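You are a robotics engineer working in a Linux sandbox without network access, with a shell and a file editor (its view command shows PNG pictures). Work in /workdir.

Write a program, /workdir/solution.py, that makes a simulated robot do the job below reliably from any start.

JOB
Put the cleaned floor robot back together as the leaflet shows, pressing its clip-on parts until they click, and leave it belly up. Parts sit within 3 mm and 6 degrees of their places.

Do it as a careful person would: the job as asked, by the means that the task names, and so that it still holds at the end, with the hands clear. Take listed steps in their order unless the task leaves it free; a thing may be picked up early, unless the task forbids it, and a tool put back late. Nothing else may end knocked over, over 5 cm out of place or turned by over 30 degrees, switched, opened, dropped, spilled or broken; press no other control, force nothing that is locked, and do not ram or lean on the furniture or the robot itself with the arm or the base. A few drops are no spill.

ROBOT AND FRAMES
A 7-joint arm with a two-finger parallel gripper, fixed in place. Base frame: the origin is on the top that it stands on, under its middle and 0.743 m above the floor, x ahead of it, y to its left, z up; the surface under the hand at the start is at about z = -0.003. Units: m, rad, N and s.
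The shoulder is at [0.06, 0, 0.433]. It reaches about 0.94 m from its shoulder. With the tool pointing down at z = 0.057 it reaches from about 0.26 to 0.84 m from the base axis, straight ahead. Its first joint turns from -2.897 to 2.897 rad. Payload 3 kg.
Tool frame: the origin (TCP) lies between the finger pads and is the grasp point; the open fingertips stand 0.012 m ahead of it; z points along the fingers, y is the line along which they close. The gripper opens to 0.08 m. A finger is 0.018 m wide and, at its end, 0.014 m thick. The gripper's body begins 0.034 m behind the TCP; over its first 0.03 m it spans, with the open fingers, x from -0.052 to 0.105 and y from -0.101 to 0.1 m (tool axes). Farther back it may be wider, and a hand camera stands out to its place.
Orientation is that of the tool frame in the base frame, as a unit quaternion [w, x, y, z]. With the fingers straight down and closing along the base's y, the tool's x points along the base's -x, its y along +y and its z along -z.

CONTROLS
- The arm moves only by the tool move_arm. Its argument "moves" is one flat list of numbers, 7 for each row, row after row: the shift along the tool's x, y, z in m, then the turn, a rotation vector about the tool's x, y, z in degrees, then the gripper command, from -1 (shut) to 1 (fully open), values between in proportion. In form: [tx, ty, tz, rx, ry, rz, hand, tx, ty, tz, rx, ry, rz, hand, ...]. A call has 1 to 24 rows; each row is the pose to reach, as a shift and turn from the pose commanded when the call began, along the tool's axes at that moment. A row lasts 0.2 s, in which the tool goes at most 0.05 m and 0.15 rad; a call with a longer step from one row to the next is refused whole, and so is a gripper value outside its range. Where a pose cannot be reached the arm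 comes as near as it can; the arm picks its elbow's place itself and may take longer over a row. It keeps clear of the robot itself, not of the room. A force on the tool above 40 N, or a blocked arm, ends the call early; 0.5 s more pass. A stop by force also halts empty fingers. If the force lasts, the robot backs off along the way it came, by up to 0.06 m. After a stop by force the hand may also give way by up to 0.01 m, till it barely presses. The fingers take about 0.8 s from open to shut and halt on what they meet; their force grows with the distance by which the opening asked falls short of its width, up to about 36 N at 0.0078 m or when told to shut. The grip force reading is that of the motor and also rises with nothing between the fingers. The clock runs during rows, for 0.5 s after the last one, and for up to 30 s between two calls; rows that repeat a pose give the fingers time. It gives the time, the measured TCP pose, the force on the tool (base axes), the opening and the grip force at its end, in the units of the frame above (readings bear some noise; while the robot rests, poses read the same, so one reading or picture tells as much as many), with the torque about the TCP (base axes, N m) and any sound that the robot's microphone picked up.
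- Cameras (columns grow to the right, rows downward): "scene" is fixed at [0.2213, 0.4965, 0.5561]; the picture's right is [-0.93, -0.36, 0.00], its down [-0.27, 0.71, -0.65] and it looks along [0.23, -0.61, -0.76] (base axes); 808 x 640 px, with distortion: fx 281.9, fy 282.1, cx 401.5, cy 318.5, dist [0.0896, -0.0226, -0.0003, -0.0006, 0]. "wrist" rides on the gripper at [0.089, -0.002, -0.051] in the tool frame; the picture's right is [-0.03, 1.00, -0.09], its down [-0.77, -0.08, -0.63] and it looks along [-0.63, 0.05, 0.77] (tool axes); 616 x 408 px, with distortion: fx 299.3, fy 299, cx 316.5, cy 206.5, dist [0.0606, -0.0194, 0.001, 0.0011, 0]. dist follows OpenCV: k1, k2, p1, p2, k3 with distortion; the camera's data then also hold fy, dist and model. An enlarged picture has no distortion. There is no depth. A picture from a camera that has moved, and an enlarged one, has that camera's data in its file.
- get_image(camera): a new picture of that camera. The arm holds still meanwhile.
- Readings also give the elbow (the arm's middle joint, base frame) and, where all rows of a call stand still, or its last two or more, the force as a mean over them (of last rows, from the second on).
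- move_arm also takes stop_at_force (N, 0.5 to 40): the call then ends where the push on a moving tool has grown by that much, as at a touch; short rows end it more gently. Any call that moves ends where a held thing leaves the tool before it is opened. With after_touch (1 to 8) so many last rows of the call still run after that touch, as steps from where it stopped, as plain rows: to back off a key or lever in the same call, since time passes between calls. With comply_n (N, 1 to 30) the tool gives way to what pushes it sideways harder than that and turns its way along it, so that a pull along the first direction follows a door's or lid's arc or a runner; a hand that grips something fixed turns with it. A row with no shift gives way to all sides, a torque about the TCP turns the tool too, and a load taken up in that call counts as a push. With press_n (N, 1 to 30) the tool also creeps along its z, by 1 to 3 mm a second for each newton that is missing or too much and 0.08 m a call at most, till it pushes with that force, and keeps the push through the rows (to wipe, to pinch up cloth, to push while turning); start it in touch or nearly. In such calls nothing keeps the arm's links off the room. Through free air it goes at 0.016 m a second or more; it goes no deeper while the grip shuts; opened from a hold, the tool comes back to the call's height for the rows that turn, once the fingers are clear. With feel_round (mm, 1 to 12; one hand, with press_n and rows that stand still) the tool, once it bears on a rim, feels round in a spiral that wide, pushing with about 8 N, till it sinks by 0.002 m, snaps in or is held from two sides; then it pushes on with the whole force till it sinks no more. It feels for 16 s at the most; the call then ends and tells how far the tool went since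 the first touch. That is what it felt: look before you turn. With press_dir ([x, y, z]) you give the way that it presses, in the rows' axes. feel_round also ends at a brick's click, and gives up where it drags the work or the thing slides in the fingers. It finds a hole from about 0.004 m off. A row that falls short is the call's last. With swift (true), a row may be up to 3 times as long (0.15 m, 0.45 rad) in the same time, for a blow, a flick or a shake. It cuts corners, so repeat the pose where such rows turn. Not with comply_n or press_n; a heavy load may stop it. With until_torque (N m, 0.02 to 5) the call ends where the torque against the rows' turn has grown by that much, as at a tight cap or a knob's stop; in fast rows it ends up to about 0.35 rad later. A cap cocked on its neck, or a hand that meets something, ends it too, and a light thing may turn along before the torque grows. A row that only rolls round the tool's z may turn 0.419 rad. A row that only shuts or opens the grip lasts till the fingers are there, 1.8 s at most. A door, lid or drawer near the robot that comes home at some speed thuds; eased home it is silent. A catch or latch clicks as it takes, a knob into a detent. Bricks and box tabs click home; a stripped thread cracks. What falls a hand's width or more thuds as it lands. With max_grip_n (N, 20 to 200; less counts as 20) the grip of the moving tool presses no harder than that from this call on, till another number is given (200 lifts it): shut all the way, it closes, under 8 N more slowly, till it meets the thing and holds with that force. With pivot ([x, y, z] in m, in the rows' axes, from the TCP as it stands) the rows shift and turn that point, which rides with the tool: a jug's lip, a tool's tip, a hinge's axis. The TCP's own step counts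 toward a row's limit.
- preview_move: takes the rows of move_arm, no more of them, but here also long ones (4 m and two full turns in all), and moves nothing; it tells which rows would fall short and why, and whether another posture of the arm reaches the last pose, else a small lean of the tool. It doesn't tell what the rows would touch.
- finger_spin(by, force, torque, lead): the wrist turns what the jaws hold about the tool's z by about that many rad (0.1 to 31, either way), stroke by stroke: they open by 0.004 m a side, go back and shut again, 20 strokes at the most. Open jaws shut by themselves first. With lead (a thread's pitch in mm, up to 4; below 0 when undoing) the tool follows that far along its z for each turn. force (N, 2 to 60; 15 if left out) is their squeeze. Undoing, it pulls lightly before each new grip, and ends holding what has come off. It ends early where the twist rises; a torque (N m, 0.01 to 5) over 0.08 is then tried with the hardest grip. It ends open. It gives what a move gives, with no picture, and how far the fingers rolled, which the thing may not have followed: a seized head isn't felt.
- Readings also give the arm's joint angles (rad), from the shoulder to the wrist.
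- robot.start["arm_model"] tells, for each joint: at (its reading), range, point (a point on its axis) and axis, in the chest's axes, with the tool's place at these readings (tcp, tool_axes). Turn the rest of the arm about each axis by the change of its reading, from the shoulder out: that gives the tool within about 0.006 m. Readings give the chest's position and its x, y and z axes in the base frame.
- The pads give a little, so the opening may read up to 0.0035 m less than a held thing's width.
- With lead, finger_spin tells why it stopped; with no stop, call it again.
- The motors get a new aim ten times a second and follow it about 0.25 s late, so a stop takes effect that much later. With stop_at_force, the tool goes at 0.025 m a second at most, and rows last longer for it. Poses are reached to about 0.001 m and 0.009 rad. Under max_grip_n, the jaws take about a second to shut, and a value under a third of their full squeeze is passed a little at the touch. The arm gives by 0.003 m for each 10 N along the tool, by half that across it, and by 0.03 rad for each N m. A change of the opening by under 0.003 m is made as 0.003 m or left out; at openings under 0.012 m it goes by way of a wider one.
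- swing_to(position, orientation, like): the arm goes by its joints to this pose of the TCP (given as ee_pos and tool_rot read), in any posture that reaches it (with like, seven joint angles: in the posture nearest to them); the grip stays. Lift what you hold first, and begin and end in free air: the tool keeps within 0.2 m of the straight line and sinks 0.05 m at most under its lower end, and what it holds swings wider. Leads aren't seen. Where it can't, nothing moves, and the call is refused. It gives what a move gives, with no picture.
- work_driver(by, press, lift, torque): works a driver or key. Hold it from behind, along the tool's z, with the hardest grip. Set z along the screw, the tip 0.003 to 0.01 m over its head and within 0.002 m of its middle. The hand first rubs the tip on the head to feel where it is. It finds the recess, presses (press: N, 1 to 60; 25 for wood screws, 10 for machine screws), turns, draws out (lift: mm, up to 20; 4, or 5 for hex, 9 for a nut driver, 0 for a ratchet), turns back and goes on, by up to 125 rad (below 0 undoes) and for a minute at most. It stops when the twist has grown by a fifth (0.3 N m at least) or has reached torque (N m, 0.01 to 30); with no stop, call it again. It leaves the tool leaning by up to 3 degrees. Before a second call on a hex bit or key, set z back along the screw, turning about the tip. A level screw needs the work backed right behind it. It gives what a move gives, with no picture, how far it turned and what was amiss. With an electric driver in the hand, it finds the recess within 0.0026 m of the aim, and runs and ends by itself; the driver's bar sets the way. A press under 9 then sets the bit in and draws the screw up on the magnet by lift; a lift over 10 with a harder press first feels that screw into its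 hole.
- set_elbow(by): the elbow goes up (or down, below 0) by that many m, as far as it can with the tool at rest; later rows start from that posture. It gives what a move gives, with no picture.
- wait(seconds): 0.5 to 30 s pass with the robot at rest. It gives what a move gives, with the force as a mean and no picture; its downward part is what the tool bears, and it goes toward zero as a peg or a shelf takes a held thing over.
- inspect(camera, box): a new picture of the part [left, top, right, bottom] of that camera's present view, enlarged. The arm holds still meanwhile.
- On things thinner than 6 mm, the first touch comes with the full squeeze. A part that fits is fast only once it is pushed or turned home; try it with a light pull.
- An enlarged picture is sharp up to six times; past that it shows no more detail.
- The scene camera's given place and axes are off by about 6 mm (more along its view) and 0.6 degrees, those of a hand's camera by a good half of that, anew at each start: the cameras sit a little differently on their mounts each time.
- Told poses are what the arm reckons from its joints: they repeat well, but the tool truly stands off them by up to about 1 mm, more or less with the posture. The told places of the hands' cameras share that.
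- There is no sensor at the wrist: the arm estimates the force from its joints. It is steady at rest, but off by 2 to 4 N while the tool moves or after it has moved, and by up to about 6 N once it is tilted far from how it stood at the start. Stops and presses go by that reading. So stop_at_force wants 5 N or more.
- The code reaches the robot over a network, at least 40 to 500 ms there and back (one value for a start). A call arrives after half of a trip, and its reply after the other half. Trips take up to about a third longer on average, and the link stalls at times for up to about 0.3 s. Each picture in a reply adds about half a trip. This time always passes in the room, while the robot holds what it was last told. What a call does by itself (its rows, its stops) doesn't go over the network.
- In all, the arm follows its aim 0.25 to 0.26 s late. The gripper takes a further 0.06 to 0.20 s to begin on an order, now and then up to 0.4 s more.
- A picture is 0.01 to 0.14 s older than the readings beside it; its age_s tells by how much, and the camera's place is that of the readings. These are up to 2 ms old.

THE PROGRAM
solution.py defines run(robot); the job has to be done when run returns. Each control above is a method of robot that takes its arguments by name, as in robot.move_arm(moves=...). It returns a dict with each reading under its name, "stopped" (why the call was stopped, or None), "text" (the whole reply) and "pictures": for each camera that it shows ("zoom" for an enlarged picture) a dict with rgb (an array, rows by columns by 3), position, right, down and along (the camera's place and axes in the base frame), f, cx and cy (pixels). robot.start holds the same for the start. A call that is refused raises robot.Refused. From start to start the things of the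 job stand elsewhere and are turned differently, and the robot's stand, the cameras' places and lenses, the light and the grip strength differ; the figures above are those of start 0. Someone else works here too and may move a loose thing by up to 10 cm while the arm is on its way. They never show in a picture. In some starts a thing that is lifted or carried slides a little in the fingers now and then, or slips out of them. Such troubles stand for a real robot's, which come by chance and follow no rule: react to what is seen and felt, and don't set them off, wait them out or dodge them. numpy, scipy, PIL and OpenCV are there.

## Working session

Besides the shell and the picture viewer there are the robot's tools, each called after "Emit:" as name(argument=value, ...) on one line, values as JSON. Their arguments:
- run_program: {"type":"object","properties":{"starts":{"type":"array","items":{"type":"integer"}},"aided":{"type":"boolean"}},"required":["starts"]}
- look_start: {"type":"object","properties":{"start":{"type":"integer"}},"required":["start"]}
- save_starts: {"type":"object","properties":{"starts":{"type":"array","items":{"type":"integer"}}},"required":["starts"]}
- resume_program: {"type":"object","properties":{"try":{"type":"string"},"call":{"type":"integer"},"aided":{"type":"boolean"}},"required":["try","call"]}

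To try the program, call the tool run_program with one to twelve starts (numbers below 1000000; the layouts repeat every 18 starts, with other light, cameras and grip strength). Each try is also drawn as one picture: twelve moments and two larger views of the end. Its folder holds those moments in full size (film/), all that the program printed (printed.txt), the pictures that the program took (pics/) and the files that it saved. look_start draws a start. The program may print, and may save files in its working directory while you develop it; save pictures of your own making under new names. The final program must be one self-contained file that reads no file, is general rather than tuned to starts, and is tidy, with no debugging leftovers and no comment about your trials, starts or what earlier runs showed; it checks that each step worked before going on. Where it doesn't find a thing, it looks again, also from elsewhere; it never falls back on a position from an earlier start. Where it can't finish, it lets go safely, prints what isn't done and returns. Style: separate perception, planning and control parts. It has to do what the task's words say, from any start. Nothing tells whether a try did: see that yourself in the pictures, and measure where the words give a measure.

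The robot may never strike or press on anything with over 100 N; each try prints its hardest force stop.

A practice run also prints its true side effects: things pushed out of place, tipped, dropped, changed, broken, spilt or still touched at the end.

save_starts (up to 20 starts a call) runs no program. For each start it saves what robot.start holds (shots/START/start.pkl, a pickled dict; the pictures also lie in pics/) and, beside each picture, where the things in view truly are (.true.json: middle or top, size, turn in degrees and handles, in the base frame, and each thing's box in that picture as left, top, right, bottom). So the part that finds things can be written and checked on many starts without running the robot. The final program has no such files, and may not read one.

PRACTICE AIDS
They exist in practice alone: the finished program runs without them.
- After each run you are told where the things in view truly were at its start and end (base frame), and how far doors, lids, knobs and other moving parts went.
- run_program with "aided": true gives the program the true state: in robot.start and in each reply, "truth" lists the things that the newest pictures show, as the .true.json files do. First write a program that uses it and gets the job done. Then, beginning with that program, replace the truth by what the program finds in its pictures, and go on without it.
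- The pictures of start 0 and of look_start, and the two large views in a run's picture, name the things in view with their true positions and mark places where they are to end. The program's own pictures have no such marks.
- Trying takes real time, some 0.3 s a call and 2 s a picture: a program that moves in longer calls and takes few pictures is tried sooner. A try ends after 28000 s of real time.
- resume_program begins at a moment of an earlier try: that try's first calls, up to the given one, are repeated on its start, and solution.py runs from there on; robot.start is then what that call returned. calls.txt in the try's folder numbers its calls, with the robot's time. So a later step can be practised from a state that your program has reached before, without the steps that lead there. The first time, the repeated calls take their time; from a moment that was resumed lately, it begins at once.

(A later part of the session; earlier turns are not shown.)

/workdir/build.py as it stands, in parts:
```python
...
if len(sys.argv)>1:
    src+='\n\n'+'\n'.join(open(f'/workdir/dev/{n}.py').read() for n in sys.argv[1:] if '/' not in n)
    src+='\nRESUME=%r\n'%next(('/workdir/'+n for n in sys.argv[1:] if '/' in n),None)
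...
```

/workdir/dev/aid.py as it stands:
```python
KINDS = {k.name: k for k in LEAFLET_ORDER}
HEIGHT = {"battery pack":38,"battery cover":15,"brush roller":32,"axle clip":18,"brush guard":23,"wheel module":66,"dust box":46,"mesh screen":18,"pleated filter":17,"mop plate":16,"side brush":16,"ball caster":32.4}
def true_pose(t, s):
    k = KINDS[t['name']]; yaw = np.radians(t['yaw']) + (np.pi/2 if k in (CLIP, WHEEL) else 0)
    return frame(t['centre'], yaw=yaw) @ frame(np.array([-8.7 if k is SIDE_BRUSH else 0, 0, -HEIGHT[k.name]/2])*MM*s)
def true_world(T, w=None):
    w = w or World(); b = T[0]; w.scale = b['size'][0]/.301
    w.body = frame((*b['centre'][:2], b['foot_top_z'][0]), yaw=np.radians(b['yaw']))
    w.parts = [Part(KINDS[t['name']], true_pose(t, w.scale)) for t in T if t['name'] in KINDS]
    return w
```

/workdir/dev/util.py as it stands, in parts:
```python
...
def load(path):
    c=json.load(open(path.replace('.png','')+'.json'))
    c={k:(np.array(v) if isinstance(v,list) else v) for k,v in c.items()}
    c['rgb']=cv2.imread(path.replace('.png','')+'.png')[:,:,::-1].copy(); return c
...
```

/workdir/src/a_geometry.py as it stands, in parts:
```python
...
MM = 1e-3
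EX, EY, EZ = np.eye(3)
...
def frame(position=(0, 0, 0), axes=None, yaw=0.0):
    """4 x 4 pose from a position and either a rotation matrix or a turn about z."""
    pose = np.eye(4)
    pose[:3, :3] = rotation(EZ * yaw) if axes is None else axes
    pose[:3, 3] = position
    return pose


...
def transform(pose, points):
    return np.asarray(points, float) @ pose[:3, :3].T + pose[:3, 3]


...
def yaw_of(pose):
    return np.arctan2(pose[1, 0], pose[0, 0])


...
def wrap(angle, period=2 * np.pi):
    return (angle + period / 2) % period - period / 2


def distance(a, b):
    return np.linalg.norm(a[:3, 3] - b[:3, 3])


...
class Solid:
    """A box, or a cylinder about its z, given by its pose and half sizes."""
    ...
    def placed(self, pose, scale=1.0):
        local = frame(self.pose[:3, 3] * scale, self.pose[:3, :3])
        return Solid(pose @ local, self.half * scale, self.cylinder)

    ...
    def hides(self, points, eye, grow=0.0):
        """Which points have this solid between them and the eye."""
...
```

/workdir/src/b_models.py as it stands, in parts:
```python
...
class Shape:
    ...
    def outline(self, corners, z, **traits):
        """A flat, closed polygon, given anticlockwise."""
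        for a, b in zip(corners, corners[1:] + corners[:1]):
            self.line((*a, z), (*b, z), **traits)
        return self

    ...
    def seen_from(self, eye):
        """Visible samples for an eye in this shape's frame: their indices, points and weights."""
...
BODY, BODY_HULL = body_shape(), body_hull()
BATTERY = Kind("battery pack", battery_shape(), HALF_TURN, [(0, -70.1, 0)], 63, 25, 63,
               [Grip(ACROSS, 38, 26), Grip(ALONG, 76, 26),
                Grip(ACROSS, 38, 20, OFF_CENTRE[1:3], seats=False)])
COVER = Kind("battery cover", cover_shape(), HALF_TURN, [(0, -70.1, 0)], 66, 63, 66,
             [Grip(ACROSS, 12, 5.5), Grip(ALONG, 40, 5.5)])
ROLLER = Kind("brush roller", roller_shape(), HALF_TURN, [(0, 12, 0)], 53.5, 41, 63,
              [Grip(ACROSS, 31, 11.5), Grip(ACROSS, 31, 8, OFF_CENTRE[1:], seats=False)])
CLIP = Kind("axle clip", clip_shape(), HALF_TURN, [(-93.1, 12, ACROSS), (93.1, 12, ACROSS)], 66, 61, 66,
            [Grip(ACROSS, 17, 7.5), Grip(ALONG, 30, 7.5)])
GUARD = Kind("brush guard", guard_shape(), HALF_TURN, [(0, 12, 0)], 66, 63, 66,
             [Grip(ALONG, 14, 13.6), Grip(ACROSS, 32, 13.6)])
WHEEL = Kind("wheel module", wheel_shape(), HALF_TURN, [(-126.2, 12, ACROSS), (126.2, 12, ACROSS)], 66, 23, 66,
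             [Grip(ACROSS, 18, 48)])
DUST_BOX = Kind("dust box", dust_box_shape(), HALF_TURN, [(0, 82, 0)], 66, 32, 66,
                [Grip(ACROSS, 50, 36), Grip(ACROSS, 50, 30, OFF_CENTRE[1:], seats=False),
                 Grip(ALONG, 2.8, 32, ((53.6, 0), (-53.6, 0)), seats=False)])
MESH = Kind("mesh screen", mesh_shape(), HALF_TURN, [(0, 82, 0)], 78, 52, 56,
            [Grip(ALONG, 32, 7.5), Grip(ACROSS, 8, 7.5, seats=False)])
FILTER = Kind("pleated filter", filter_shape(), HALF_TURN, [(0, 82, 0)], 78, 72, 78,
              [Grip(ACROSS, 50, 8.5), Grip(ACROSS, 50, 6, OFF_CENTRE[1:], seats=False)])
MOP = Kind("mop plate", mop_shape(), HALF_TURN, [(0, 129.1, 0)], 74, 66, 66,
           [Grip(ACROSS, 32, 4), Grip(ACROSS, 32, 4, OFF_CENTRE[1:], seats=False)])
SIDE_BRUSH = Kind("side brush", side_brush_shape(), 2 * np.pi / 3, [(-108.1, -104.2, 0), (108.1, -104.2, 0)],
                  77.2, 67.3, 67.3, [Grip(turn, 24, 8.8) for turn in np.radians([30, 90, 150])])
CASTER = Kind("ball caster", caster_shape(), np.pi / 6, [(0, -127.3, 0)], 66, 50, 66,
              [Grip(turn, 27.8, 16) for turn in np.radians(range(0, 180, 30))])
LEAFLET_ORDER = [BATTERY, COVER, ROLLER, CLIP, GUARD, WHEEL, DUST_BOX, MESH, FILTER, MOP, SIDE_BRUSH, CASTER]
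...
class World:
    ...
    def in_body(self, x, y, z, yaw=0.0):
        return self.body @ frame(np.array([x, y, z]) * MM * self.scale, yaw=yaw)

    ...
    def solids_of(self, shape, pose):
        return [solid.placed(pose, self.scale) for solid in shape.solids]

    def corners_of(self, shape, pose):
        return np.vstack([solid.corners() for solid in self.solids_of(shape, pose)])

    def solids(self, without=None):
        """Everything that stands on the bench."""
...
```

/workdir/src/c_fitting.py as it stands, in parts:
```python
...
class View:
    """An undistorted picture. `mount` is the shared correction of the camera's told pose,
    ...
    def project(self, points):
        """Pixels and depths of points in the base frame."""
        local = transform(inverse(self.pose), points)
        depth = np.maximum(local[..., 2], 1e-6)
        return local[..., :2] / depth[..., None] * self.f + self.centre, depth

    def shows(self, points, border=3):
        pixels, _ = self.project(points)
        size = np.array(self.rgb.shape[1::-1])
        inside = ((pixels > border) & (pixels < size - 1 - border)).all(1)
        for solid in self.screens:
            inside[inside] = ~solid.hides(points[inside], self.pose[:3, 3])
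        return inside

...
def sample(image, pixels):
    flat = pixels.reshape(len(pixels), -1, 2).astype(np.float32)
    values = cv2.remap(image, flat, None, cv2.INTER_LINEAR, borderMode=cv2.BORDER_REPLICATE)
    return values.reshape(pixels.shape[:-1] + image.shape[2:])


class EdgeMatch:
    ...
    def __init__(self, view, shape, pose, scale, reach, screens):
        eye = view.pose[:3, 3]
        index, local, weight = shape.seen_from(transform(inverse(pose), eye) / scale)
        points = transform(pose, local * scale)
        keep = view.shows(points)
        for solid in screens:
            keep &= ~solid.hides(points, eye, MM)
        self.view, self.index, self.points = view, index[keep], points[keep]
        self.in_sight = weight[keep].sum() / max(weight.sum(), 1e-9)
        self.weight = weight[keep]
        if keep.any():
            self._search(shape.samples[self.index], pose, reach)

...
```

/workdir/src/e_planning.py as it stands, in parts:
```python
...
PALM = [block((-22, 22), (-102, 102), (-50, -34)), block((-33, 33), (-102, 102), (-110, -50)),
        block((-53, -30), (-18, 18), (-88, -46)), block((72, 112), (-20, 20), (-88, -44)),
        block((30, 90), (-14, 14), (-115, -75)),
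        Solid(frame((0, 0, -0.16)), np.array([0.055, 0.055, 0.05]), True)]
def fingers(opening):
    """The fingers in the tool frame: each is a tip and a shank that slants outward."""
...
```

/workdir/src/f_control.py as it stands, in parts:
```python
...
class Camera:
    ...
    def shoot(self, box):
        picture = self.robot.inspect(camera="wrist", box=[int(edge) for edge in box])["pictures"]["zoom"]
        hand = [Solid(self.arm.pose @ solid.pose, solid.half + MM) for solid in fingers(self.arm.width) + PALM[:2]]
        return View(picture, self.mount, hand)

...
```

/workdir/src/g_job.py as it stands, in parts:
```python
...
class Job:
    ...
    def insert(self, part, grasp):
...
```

View /workdir/v.png

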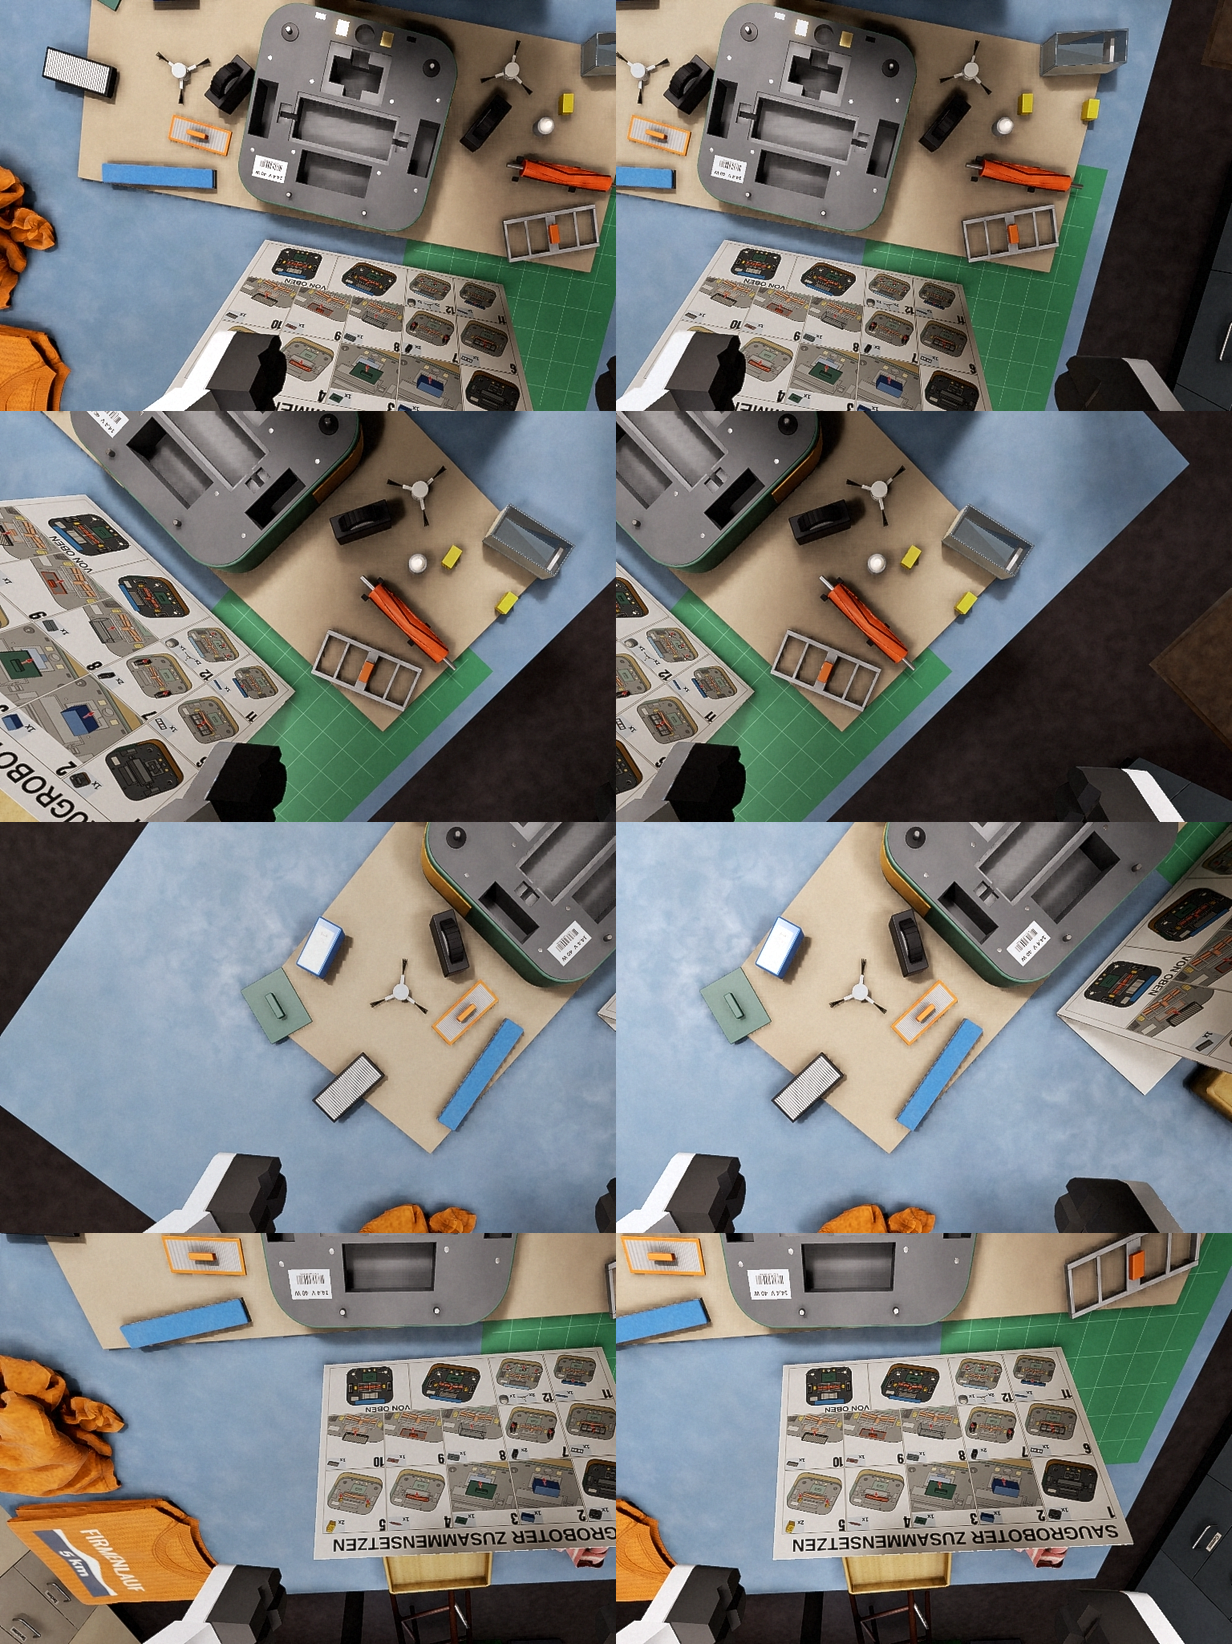

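```bash
cd /workdir && cat > dev/sv.py <<'E'
import pickle,glob
def survey(s): return pickle.load(open(glob.glob(f'/workdir/runs/01[89]_start{s}/survey.pkl')[0],'rb'))
E
python3 - <<'E'
import sys;sys.path.insert(0,'dev')
from sv import *
import numpy as np,cv2
ims=[]
for s in range(18,36):
    out,start=survey(s)
    a,b=out[0][1],out[1][1]
    d=int(round(a['cx']-b['cx']))
    im=np.hstack([np.asarray(a['rgb'])[:,:d],np.asarray(b['rgb'])])
    im=cv2.resize(im,(520,278),interpolation=cv2.INTER_AREA).copy();cv2.putText(im,str(s),(5,20),0,.7,(255,255,0),2);ims.append(im)
M=np.vstack([np.hstack(ims[i:i+3]) for i in range(0,18,3)])
cv2.imwrite('v.png',M[:,:,::-1])
E
```

```text
(no output)
```

View /workdir/v.png

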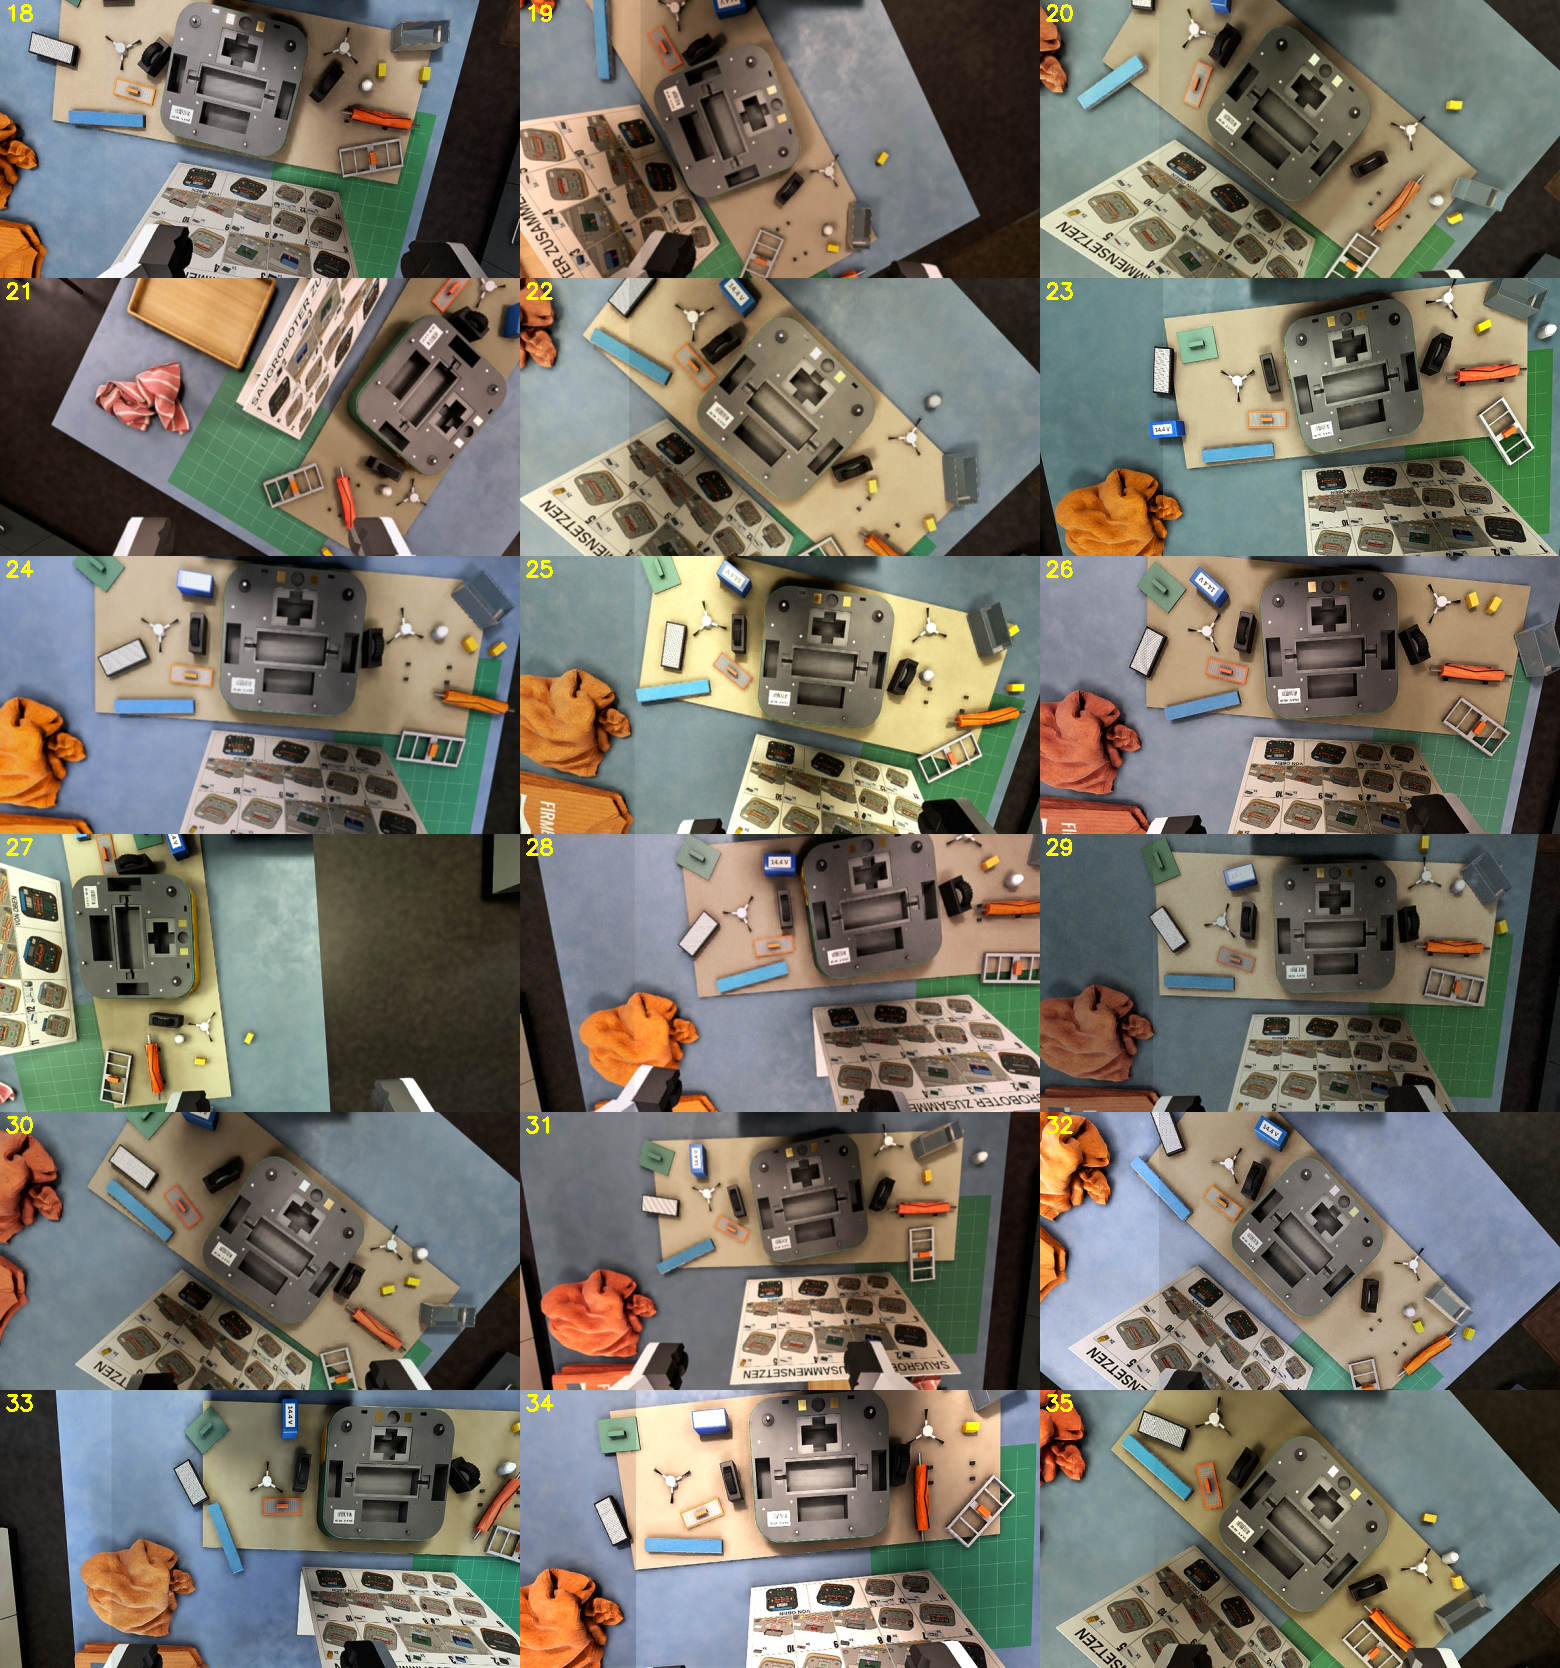

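```bash
cd /workdir && cat > dev/sv.py <<'E'
import pickle,glob,sys
sys.path.insert(0,'/workdir/dev')
exec(open('/workdir/dev/meas.py').read()); exec(open('/workdir/dev/aid.py').read())
def survey(s):
    out,start=pickle.load(open(glob.glob(f'/workdir/runs/01[89]_start{s}/survey.pkl')[0],'rb'))
    T=list(start['truth'])
    for o in out:
        for t in o[3]:
            if 'centre' in t and not any(t['name']==u['name'] and 'centre' in u and np.linalg.norm(np.subtract(t['centre'],u['centre']))<.03 for u in T): T.append(t)
    V={}
    for tag,pic,pose,_ in out:
        V.setdefault(tag,[]).append(View(pic,np.eye(4),[Solid(pose@s.pose,s.half+4*MM) for s in fingers(.08)+PALM[:2]]))
    return V,true_world(T),T,start
E
python3 - <<'E'
exec(open('dev/sv.py').read())
cols=[];names=set()
for s in range(18,36):
    V,w,T,st=survey(s); col=[]
    names|={t['name'] for t in T}
    for p in sorted(w.parts,key=lambda p:LEAFLET_ORDER.index(p.kind)):
        c=w.corners_of(p.kind.shape,p.pose)
        v=max(V['side']+V['over'],key=lambda v:(v.shows(c).mean(),-np.linalg.norm(v.pose[:2,3]-c.mean(0)[:2])))
        px=v.project(c)[0];m=px.mean(0);r=np.abs(px-m).max()+6
        k=88/(2*r);col.append(cv2.warpAffine(v.rgb,np.array([[k,0,44-k*m[0]],[0,k,44-k*m[1]]]),(88,88),flags=cv2.INTER_CUBIC))
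    cols.append(np.vstack(col)); 
    if len(col)!=15: print(s,len(col))
print(names)
cv2.imwrite('v.png',np.hstack(cols)[:,:,::-1])
E
```

```text
{'brush guard', 'mop plate', 'axle clip', 'side brush', 'mesh screen', 'floor robot body', 'brush roller', 'service mat', 'battery pack', 'pleated filter', 'battery cover', 'wheel module', 'ball caster', 'dust box'}
```

View /workdir/v.png

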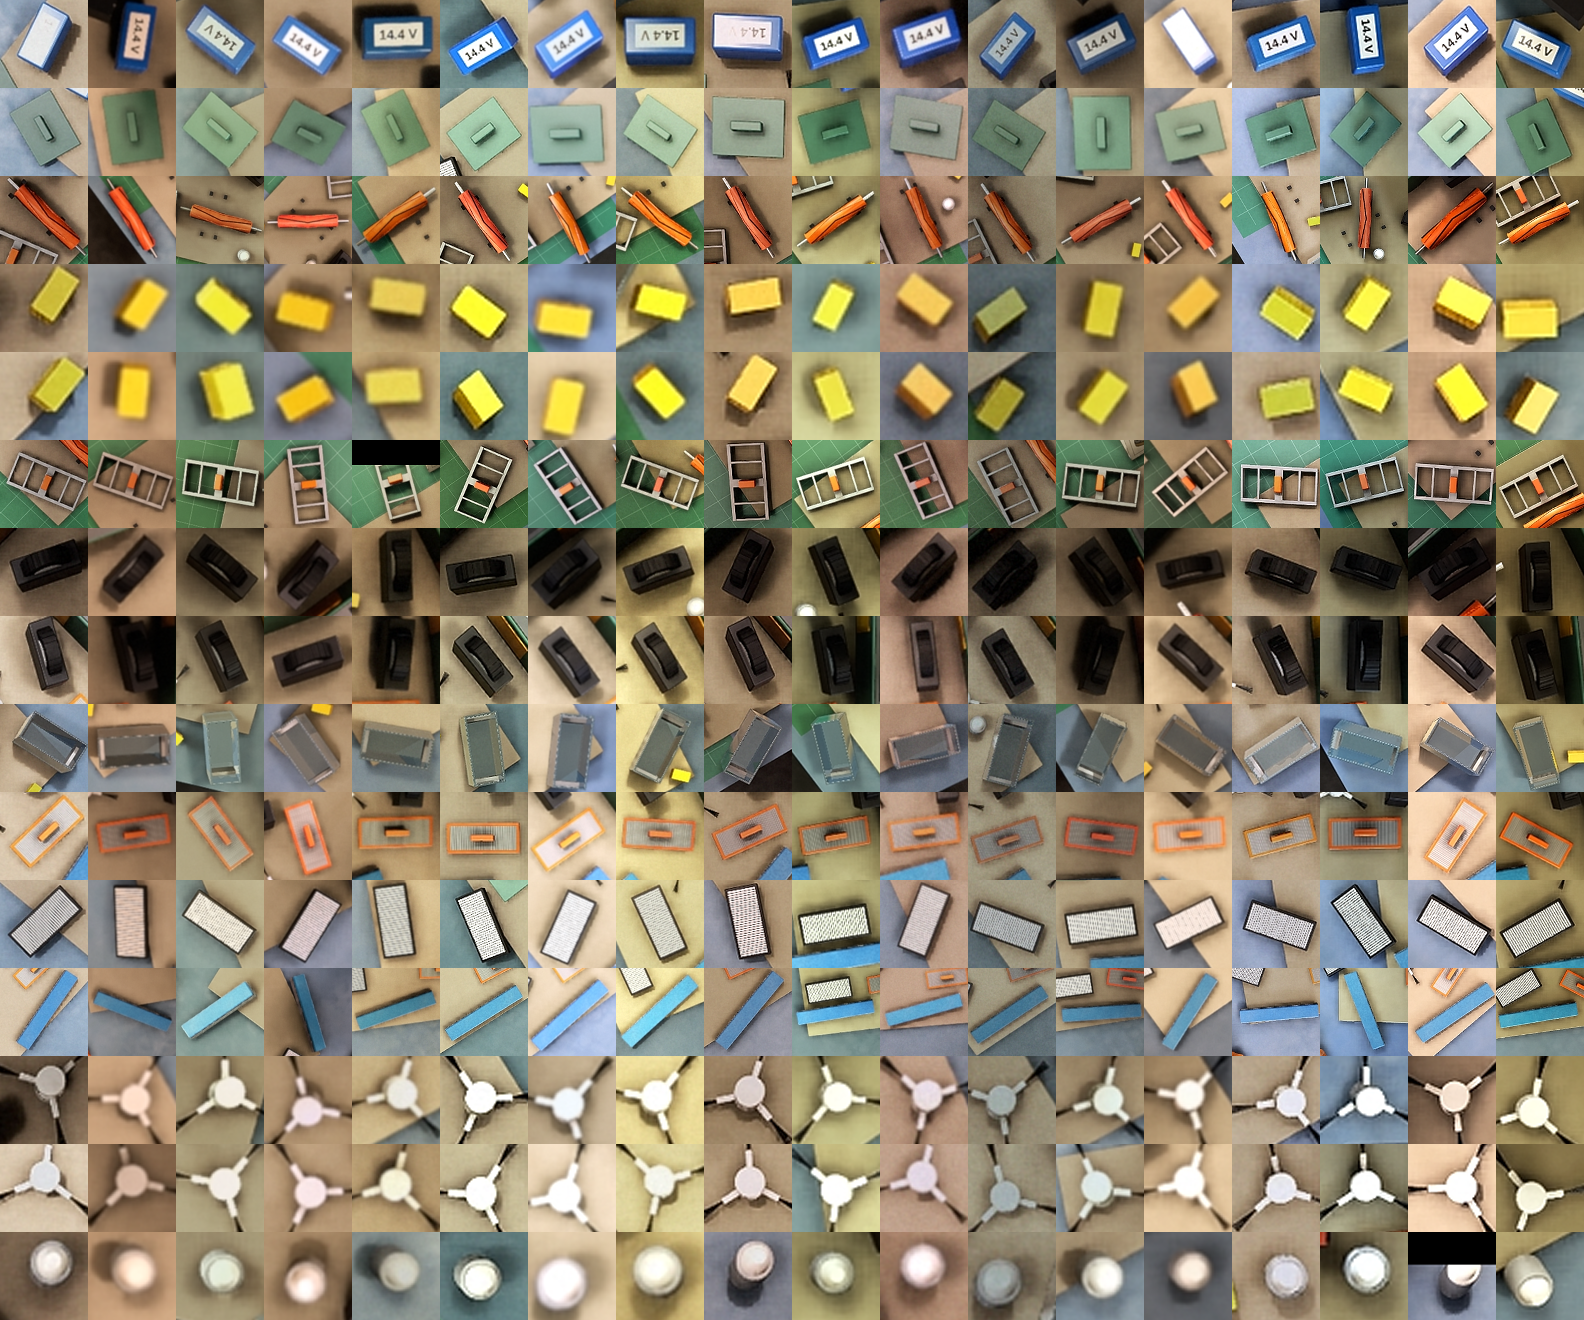

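```bash
cd /workdir && cat > src/d_finding.py <<'E'
# ======================================================================================
# Perception: finding things
# ======================================================================================

class Chart:
    """Views redrawn on a plane: the x-y plane of `pose`, out to `half` either way."""

    def __init__(self, pose, half, cell):
        self.pose, self.cell = pose, cell
        xs, ys = (np.arange(-reach, reach, cell) for reach in half)
        self.points = transform(pose, np.stack([*np.meshgrid(xs, ys), np.zeros((len(ys), len(xs)))], -1))

    def redraw(self, view, screens=()):
        """A view's tones on the chart, and where it shows the chart."""
        pixels, depth = view.project(self.points)
        coarse = self.points[::2, ::2].reshape(-1, 3)
        shown = view.shows(coarse, screens).reshape(self.points[::2, ::2].shape[:2])
        shown = cv2.resize(shown.astype(np.uint8), depth.shape[::-1], interpolation=cv2.INTER_NEAREST)
        blur = 0.4 * self.cell * view.f / np.median(depth)
        return sample(view.tones(blur), pixels), cv2.erode(shown, np.ones((3, 3))).astype(np.float32)

    def edges(self, views, screens):
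        """Per cell, the cosine and sine of twice the edge direction, times its clearness."""
        total, seen = 0.0, 1e-6
        for view in views:
            tones, shown = self.redraw(view, screens)
            dx, dy = (cv2.Sobel(tones, -1, *order, scale=0.25) for order in ((1, 0), (0, 1)))
            xx, yy, xy = (dx * dx).mean(2), (dy * dy).mean(2), (dx * dy).mean(2)
            total = total + np.array([yy - xx, -2 * xy]) * shown / (xx + yy + 0.025 ** 2)
            seen = seen + shown
        return total / seen


def candidates(shape, period, views, ground, half, scale, count, cell=2 * MM, screens=()):
    """The likeliest poses of a shape that stands on the plane `ground`, by its upper outline."""
    index, points, weight = shape.seen_from(10 * EZ)
    order = np.argsort(points[:, 2])
    level = points[order[np.searchsorted(np.cumsum(weight[order]), weight.sum() / 2)], 2] * scale
    chart = Chart(ground @ frame(level * EZ), half, cell)
    edges = chart.edges(views, screens)
    spokes = (points[:, 0] + 1j * points[:, 1]) * scale / cell
    directions = (shape.samples[index, 3] + 1j * shape.samples[index, 4]) ** 2 * weight / weight.sum()
    radius = int(np.abs(spokes).max()) + 4
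    best, best_yaw = np.zeros(edges[0].shape, np.float32), np.zeros(edges[0].shape)
    for yaw in np.linspace(0, period, int(period * radius / 2.5) + 1, endpoint=False):
        turned, kernel = spokes * np.exp(1j * yaw), np.zeros((2 * radius + 1,) * 2, complex)
        cells = tuple(np.rint([turned.imag, turned.real]).astype(int) + radius)
        np.add.at(kernel, cells, directions * np.exp(2j * yaw))
        score = sum(cv2.filter2D(image, -1, cv2.GaussianBlur(part, (0, 0), 0.8), borderType=cv2.BORDER_CONSTANT)
                    for image, part in zip(edges, (kernel.real, kernel.imag)))
        best_yaw[score > best] = yaw
        best = np.maximum(best, score)
    rows, columns = np.nonzero((best == cv2.dilate(best, np.ones((9, 9)))) & (best > 0.05))
    order = np.argsort(-best[rows, columns])[:count]
    return [(best[row, column], frame(chart.points[row, column], ground[:3, :3]) @ frame(-level * EZ, yaw=best_yaw[row, column]))
            for row, column in zip(rows[order], columns[order])]


E
python3 - <<'E'
import re
p='src/c_fitting.py';s=open(p).read()
s=s.replace('''    def shows(self, points, border=3):
        pixels, _ = self.project(points)
        size = np.array(self.rgb.shape[1::-1])
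        inside = ((pixels > border) & (pixels < size - 1 - border)).all(1)
        for solid in self.screens:
            inside[inside] = ~solid.hides(points[inside], self.pose[:3, 3])
        return inside''','''    def shows(self, points, screens=()):
        pixels, _ = self.project(points)
        inside = ((pixels > 3) & (pixels < np.array(self.rgb.shape[1::-1]) - 4)).all(1)
        for solid in (*self.screens, *screens):
            inside[inside] = ~solid.hides(points[inside], self.pose[:3, 3], MM)
        return inside''')
s=s.replace('''        keep = view.shows(points)
        for solid in screens:
            keep &= ~solid.hides(points, eye, MM)
''','''        keep = view.shows(points, screens)
''')
open(p,'w').write(s)
p='src/f_control.py';s=open(p).read()
s=s.replace("hand = [Solid(self.arm.pose @ solid.pose, solid.half + MM) for solid in fingers(self.arm.width) + PALM[:2]]","hand = [solid.placed(self.arm.pose) for solid in fingers(self.arm.width) + PALM[:2]]")
open(p,'w').write(s)
E
cat > dev/t1.py <<'E'
exec(open('dev/sv.py').read())
import time
for s in range(18,36):
    V,w,T,st=survey(s); t=time.time()
    C=candidates(BODY,2*np.pi,V['over'],frame((.45,0,0)),(.45,.65),.96,3,3*MM)
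    line=f'{s} body '+' '.join('%.2f/%.0f'%(c,distance(p,w.body)*1e3) for c,p in C[:2])+' %.1fs |'%(time.time()-t); t=time.time()
    for k in LEAFLET_ORDER:
        C=candidates(k.shape,k.period,V['side'],w.in_body(0,-50,0),(.6,.36),w.scale,12,screens=w.solids_of(BODY_HULL,w.body)[:2])
        P=[p for p in w.parts if p.kind is k]
        ok=lambda c,p: distance(c,p.pose)<.012 and (k in(CASTER,) or abs(wrap(yaw_of(c)-yaw_of(p.pose),k.period))<.3)
        wrong=max([c for c,q in C if not any(ok(q,p) for p in P)]+[0])
        line+=' '+k.name.split()[-1][:3]+':'+','.join(next(('%d/%.0f'%(i,c*100) for i,(c,q) in enumerate(C) if ok(q,p)),'MISS') for p in P)+'(%.0f)'%(wrong*100)
    print(line,'%.1fs'%(time.time()-t))
E
python3 dev/t1.py
```

```text
18 body 0.52/11 0.33/16 2.3s | pac:2/61(64) cov:0/60(55) rol:2/28(34) cli:0/77,1/77(68) gua:0/71(45) mod:7/54,2/61(63) box:1/68(78) scr:0/79(56) fil:0/84(66) pla:0/84(76) bru:MISS,1/50(58) cas:0/78(44) 11.9s
19 body 0.50/6 0.23/27 1.7s | pac:0/79(65) cov:0/69(52) rol:0/39(30) cli:MISS,0/76(68) gua:0/71(46) mod:MISS,MISS(66) box:4/51(79) scr:0/74(58) fil:0/81(66) pla:0/80(74) bru:1/40,0/62(38) cas:0/68(44) 12.4s
20 body 0.58/3 0.28/28 1.6s | pac:0/84(72) cov:0/66(55) rol:4/29(34) cli:0/80,1/76(67) gua:0/73(47) mod:MISS,4/56(66) box:4/49(75) scr:0/79(59) fil:0/82(61) pla:5/73(77) bru:1/58,0/59(31) cas:0/73(46) 11.7s
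21 body 0.55/4 0.31/29 1.7s | pac:0/86(69) cov:0/59(54) rol:0/39(32) cli:1/79,0/81(70) gua:0/72(46) mod:MISS,2/60(64) box:2/49(74) scr:0/83(57) fil:0/80(65) pla:2/76(78) bru:1/55,0/59(35) cas:0/79(49) 11.3s
22 body 0.46/7 0.25/28 1.6s | pac:0/83(64) cov:0/64(53) rol:0/40(34) cli:0/79,1/79(63) gua:0/45(40) mod:4/57,5/55(66) box:8/50(83) scr:0/73(56) fil:0/84(64) pla:0/87(71) bru:1/59,0/62(35) cas:0/64(48) 12.9s
23 body 0.56/6 0.32/24 2.4s | pac:0/82(66) cov:0/70(57) rol:0/45(33) cli:0/84,1/82(67) gua:0/73(47) mod:2/64,1/66(70) box:4/55(77) scr:0/80(61) fil:0/80(67) pla:0/88(70) bru:0/57,1/56(34) cas:0/72(49) 17.3s
24 body 0.56/5 0.33/27 2.5s | pac:0/87(69) cov:0/64(54) rol:2/34(36) cli:0/79,1/76(74) gua:0/77(56) mod:MISS,0/69(66) box:6/54(78) scr:0/77(57) fil:0/84(63) pla:0/83(67) bru:0/57,1/54(35) cas:0/70(51) 15.8s
25 body 0.53/1 0.31/20 1.9s | pac:0/85(68) cov:0/69(55) rol:0/39(31) cli:0/81,1/81(69) gua:0/74(51) mod:5/59,0/68(67) box:1/63(83) scr:0/71(57) fil:0/87(60) pla:0/86(73) bru:0/56,1/53(37) cas:0/71(47) 13.4s
26 body 0.42/12 0.30/17 2.0s | pac:0/75(64) cov:0/71(56) rol:0/39(30) cli:1/77,0/78(75) gua:0/72(47) mod:5/57,1/64(66) box:5/54(81) scr:0/76(58) fil:0/83(66) pla:0/81(66) bru:0/61,1/61(35) cas:0/70(42) 13.6s
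27 body 0.61/6 0.34/25 1.7s | pac:0/80(62) cov:0/67(51) rol:0/38(30) cli:3/65,2/71(75) gua:0/74(47) mod:MISS,MISS(63) box:MISS(75) scr:0/70(54) fil:0/84(55) pla:0/87(75) bru:1/41,0/61(35) cas:0/57(49) 15.4s
28 body 0.52/5 0.31/20 2.3s | pac:0/90(67) cov:0/57(57) rol:0/43(32) cli:4/77,1/84(84) gua:0/74(44) mod:5/57,3/63(66) box:1/60(76) scr:0/74(57) fil:0/81(59) pla:0/85(72) bru:1/57,0/57(36) cas:0/74(52) 13.8s
29 body 0.57/9 0.33/29 1.8s | pac:0/83(57) cov:0/61(46) rol:MISS(36) cli:MISS,MISS(80) gua:0/64(44) mod:9/51,0/65(60) box:4/58(79) scr:0/65(57) fil:0/81(58) pla:0/81(69) bru:1/53,0/53(34) cas:0/60(53) 12.3s
30 body 0.52/6 0.27/34 2.4s | pac:0/80(64) cov:0/69(53) rol:0/41(31) cli:0/83,1/81(72) gua:0/73(50) mod:9/52,MISS(65) box:11/47(76) scr:0/74(56) fil:0/82(63) pla:0/86(71) bru:1/49,0/57(40) cas:0/69(47) 13.6s
31 body 0.45/7 0.28/21 1.8s | pac:3/59(68) cov:0/66(48) rol:0/49(30) cli:1/77,0/80(66) gua:0/66(49) mod:3/63,0/70(67) box:1/62(71) scr:0/70(64) fil:0/79(62) pla:0/85(71) bru:0/58,1/55(36) cas:0/82(47) 11.9s
32 body 0.61/5 0.28/36 1.8s | pac:0/72(67) cov:0/66(54) rol:0/41(32) cli:0/75,1/73(70) gua:0/71(49) mod:MISS,MISS(64) box:1/64(77) scr:0/75(51) fil:0/85(64) pla:0/80(69) bru:1/41,0/50(34) cas:0/71(54) 12.5s
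33 body 0.58/5 0.35/19 1.6s | pac:0/75(65) cov:0/61(54) rol:0/37(33) cli:0/80,1/78(71) gua:0/71(50) mod:MISS,MISS(66) box:MISS(74) scr:0/74(57) fil:0/84(61) pla:0/82(69) bru:MISS,1/38(39) cas:0/73(51) 14.7s
34 body 0.49/6 0.32/22 1.7s | pac:0/82(63) cov:0/70(54) rol:2/30(32) cli:1/75,0/78(68) gua:0/72(48) mod:MISS,1/66(68) box:3/58(74) scr:0/77(60) fil:0/82(67) pla:0/88(78) bru:0/57,1/51(36) cas:MISS(48) 11.4s
35 body 0.50/8 0.27/33 1.9s | pac:0/83(63) cov:0/65(56) rol:0/42(32) cli:2/71,MISS(84) gua:0/77(53) mod:11/53,MISS(71) box:1/64(77) scr:0/82(57) fil:0/83(68) pla:0/87(68) bru:1/60,0/62(33) cas:0/56(56) 10.3s
```

```bash
cd /workdir && ls src && python3 - <<'E'
exec(open('dev/sv.py').read())
PT={BATTERY:[(x,y,38) for x in(-32,32) for y in(-10,0,10)],COVER:[(x,y,3) for x in(-35,0,35) for y in(-26,26)],ROLLER:[(x,y,27) for x in range(-60,61,20) for y in(-6,6)],
CLIP:[(x,0,18) for x in(-8,0,8)],GUARD:[(0,y,23) for y in(-9,0,9)],WHEEL:[(x,y,44) for x in(-33,0,33) for y in(-8,8)],DUST_BOX:[(x,0,25) for x in(-30,0,30)],
MESH:[(x,0,17) for x in(-10,0,10)],FILTER:[(x,y,17) for x in(-35,0,35) for y in(-10,10)],MOP:[(x,0,16) for x in range(-80,81,20)],SIDE_BRUSH:[(x,0,16) for x in(-5,0,5)],CASTER:[(x,0,30) for x in(-4,0,4)]}
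R={k:[] for k in PT};BG=[]
for s in range(18,36):
    V,w,T,st=survey(s)
    for p in w.parts:
        P=transform(p.pose,np.array(PT[p.kind])*MM*w.scale)
        for v in V['side']+V['over']:
            if v.shows(P,w.solids(p)).all():
                t=v.tones(1);c=sample(t,v.project(P)[0][None])[0].mean(0);R[p.kind].append(np.r_[c,np.median(t[::8,::8])])
    for v in V['side']:
        BG.append(v.tones(1)[::20,::20].reshape(-1,3))
def feats(a):
    r,g,b=a[:,:3].T;m=(r+g+b)/3
    x,y=(r-(g+b)/2)/m,(g-b)*.866/m
    return dict(hue=np.degrees(np.arctan2(y,x)+1)%360-57.3,sat=np.hypot(x,y),val=m,**({'rel':m/a[:,3]} if a.shape[1]>3 else {}))
for k,a in list(R.items()):
    print('%-15s'%k.name,*[f'{n} {np.percentile(v,[0,5,50,95,100])}' for n,v in feats(np.array(a)).items()])
f=feats(np.vstack(BG))
for h in range(-60,300,30):
    m=(f['hue']>h)&(f['hue']<h+30)&(f['val']>.45);print(h,m.mean().round(3),np.percentile(f['sat'][m],[50,90,97]))
E
```

```text
a_geometry.py
b_models.py
c_fitting.py
d_finding.py
e_planning.py
f_control.py
g_job.py
battery pack    hue [196.69 201.42 211.34 229.53 244.97] sat [0.01 0.02 0.23 0.61 0.67] val [0.55 0.57 0.73 0.9  0.99] rel [0.75 0.82 1.   1.24 1.34]
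battery cover   hue [ 87.82  95.92 125.83 156.07 156.96] sat [0.03 0.04 0.11 0.15 0.2 ] val [0.56 0.6  0.76 0.89 0.91] rel [0.83 0.86 1.04 1.17 1.2 ]
brush roller    hue [14.09 14.56 23.2  33.28 37.01] sat [0.46 0.49 0.63 0.92 0.99] val [0.47 0.5  0.64 0.71 0.72] rel [0.7  0.76 0.98 1.27 1.34]
axle clip       hue [ 44.46  46.54  56.86  60.28 192.75] sat [0.1  0.22 0.49 0.74 0.86] val [0.57 0.62 0.79 0.86 0.9 ] rel [0.81 0.97 1.21 1.54 1.63]
brush guard     hue [17.52 19.56 27.01 37.81 40.23] sat [0.21 0.31 0.47 0.81 0.94] val [0.45 0.53 0.7  0.78 0.79] rel [0.67 0.81 1.08 1.33 1.5 ]
wheel module    hue [  0.19  10.72  28.82  48.76 219.77] sat [0.01 0.03 0.11 0.2  0.22] val [0.22 0.28 0.37 0.52 0.58] rel [0.29 0.41 0.56 0.75 0.83]
dust box        hue [ -9.22  32.31 125.28 202.92 218.21] sat [0.01 0.01 0.05 0.11 0.14] val [0.53 0.56 0.63 0.72 0.77] rel [0.84 0.85 0.99 1.17 1.32]
mesh screen     hue [14.15 17.23 26.28 37.33 44.27] sat [0.08 0.16 0.35 0.53 0.59] val [0.47 0.54 0.69 0.8  0.86] rel [0.68 0.78 0.98 1.1  1.14]
pleated filter  hue [-56.38   1.96  44.28 214.37 301.55] sat [0.   0.   0.03 0.06 0.09] val [0.72 0.81 0.9  0.95 0.96] rel [1.07 1.1  1.26 1.36 1.44]
mop plate       hue [189.22 190.37 199.03 206.94 208.67] sat [0.2  0.25 0.3  0.37 0.43] val [0.6  0.66 0.77 0.86 0.88] rel [0.81 0.94 1.07 1.16 1.23]
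side brush      hue [-23.14  -2.5   44.05 190.92 255.27] sat [0.   0.   0.02 0.11 0.17] val [0.65 0.72 0.95 1.   1.  ] rel [0.92 1.11 1.35 1.6  1.95]
ball caster     hue [  5.2   13.87  49.66 245.13 302.63] sat [0.01 0.01 0.04 0.08 0.1 ] val [0.55 0.75 0.93 0.98 0.99] rel [0.94 1.2  1.42 1.78 1.95]
-60 0.002 [0.01 0.02 0.03]
-30 0.006 [0.02 0.06 0.32]
0 0.115 [0.11 0.38 0.61]
30 0.258 [0.14 0.23 0.32]
60 0.024 [0.05 0.12 0.16]
90 0.029 [0.17 0.24 0.26]
120 0.039 [0.15 0.24 0.27]
150 0.083 [0.07 0.19 0.29]
180 0.095 [0.08 0.14 0.29]
210 0.149 [0.08 0.14 0.17]
240 0.016 [0.03 0.05 0.05]
270 0.002 [0.01 0.02 0.03]
```

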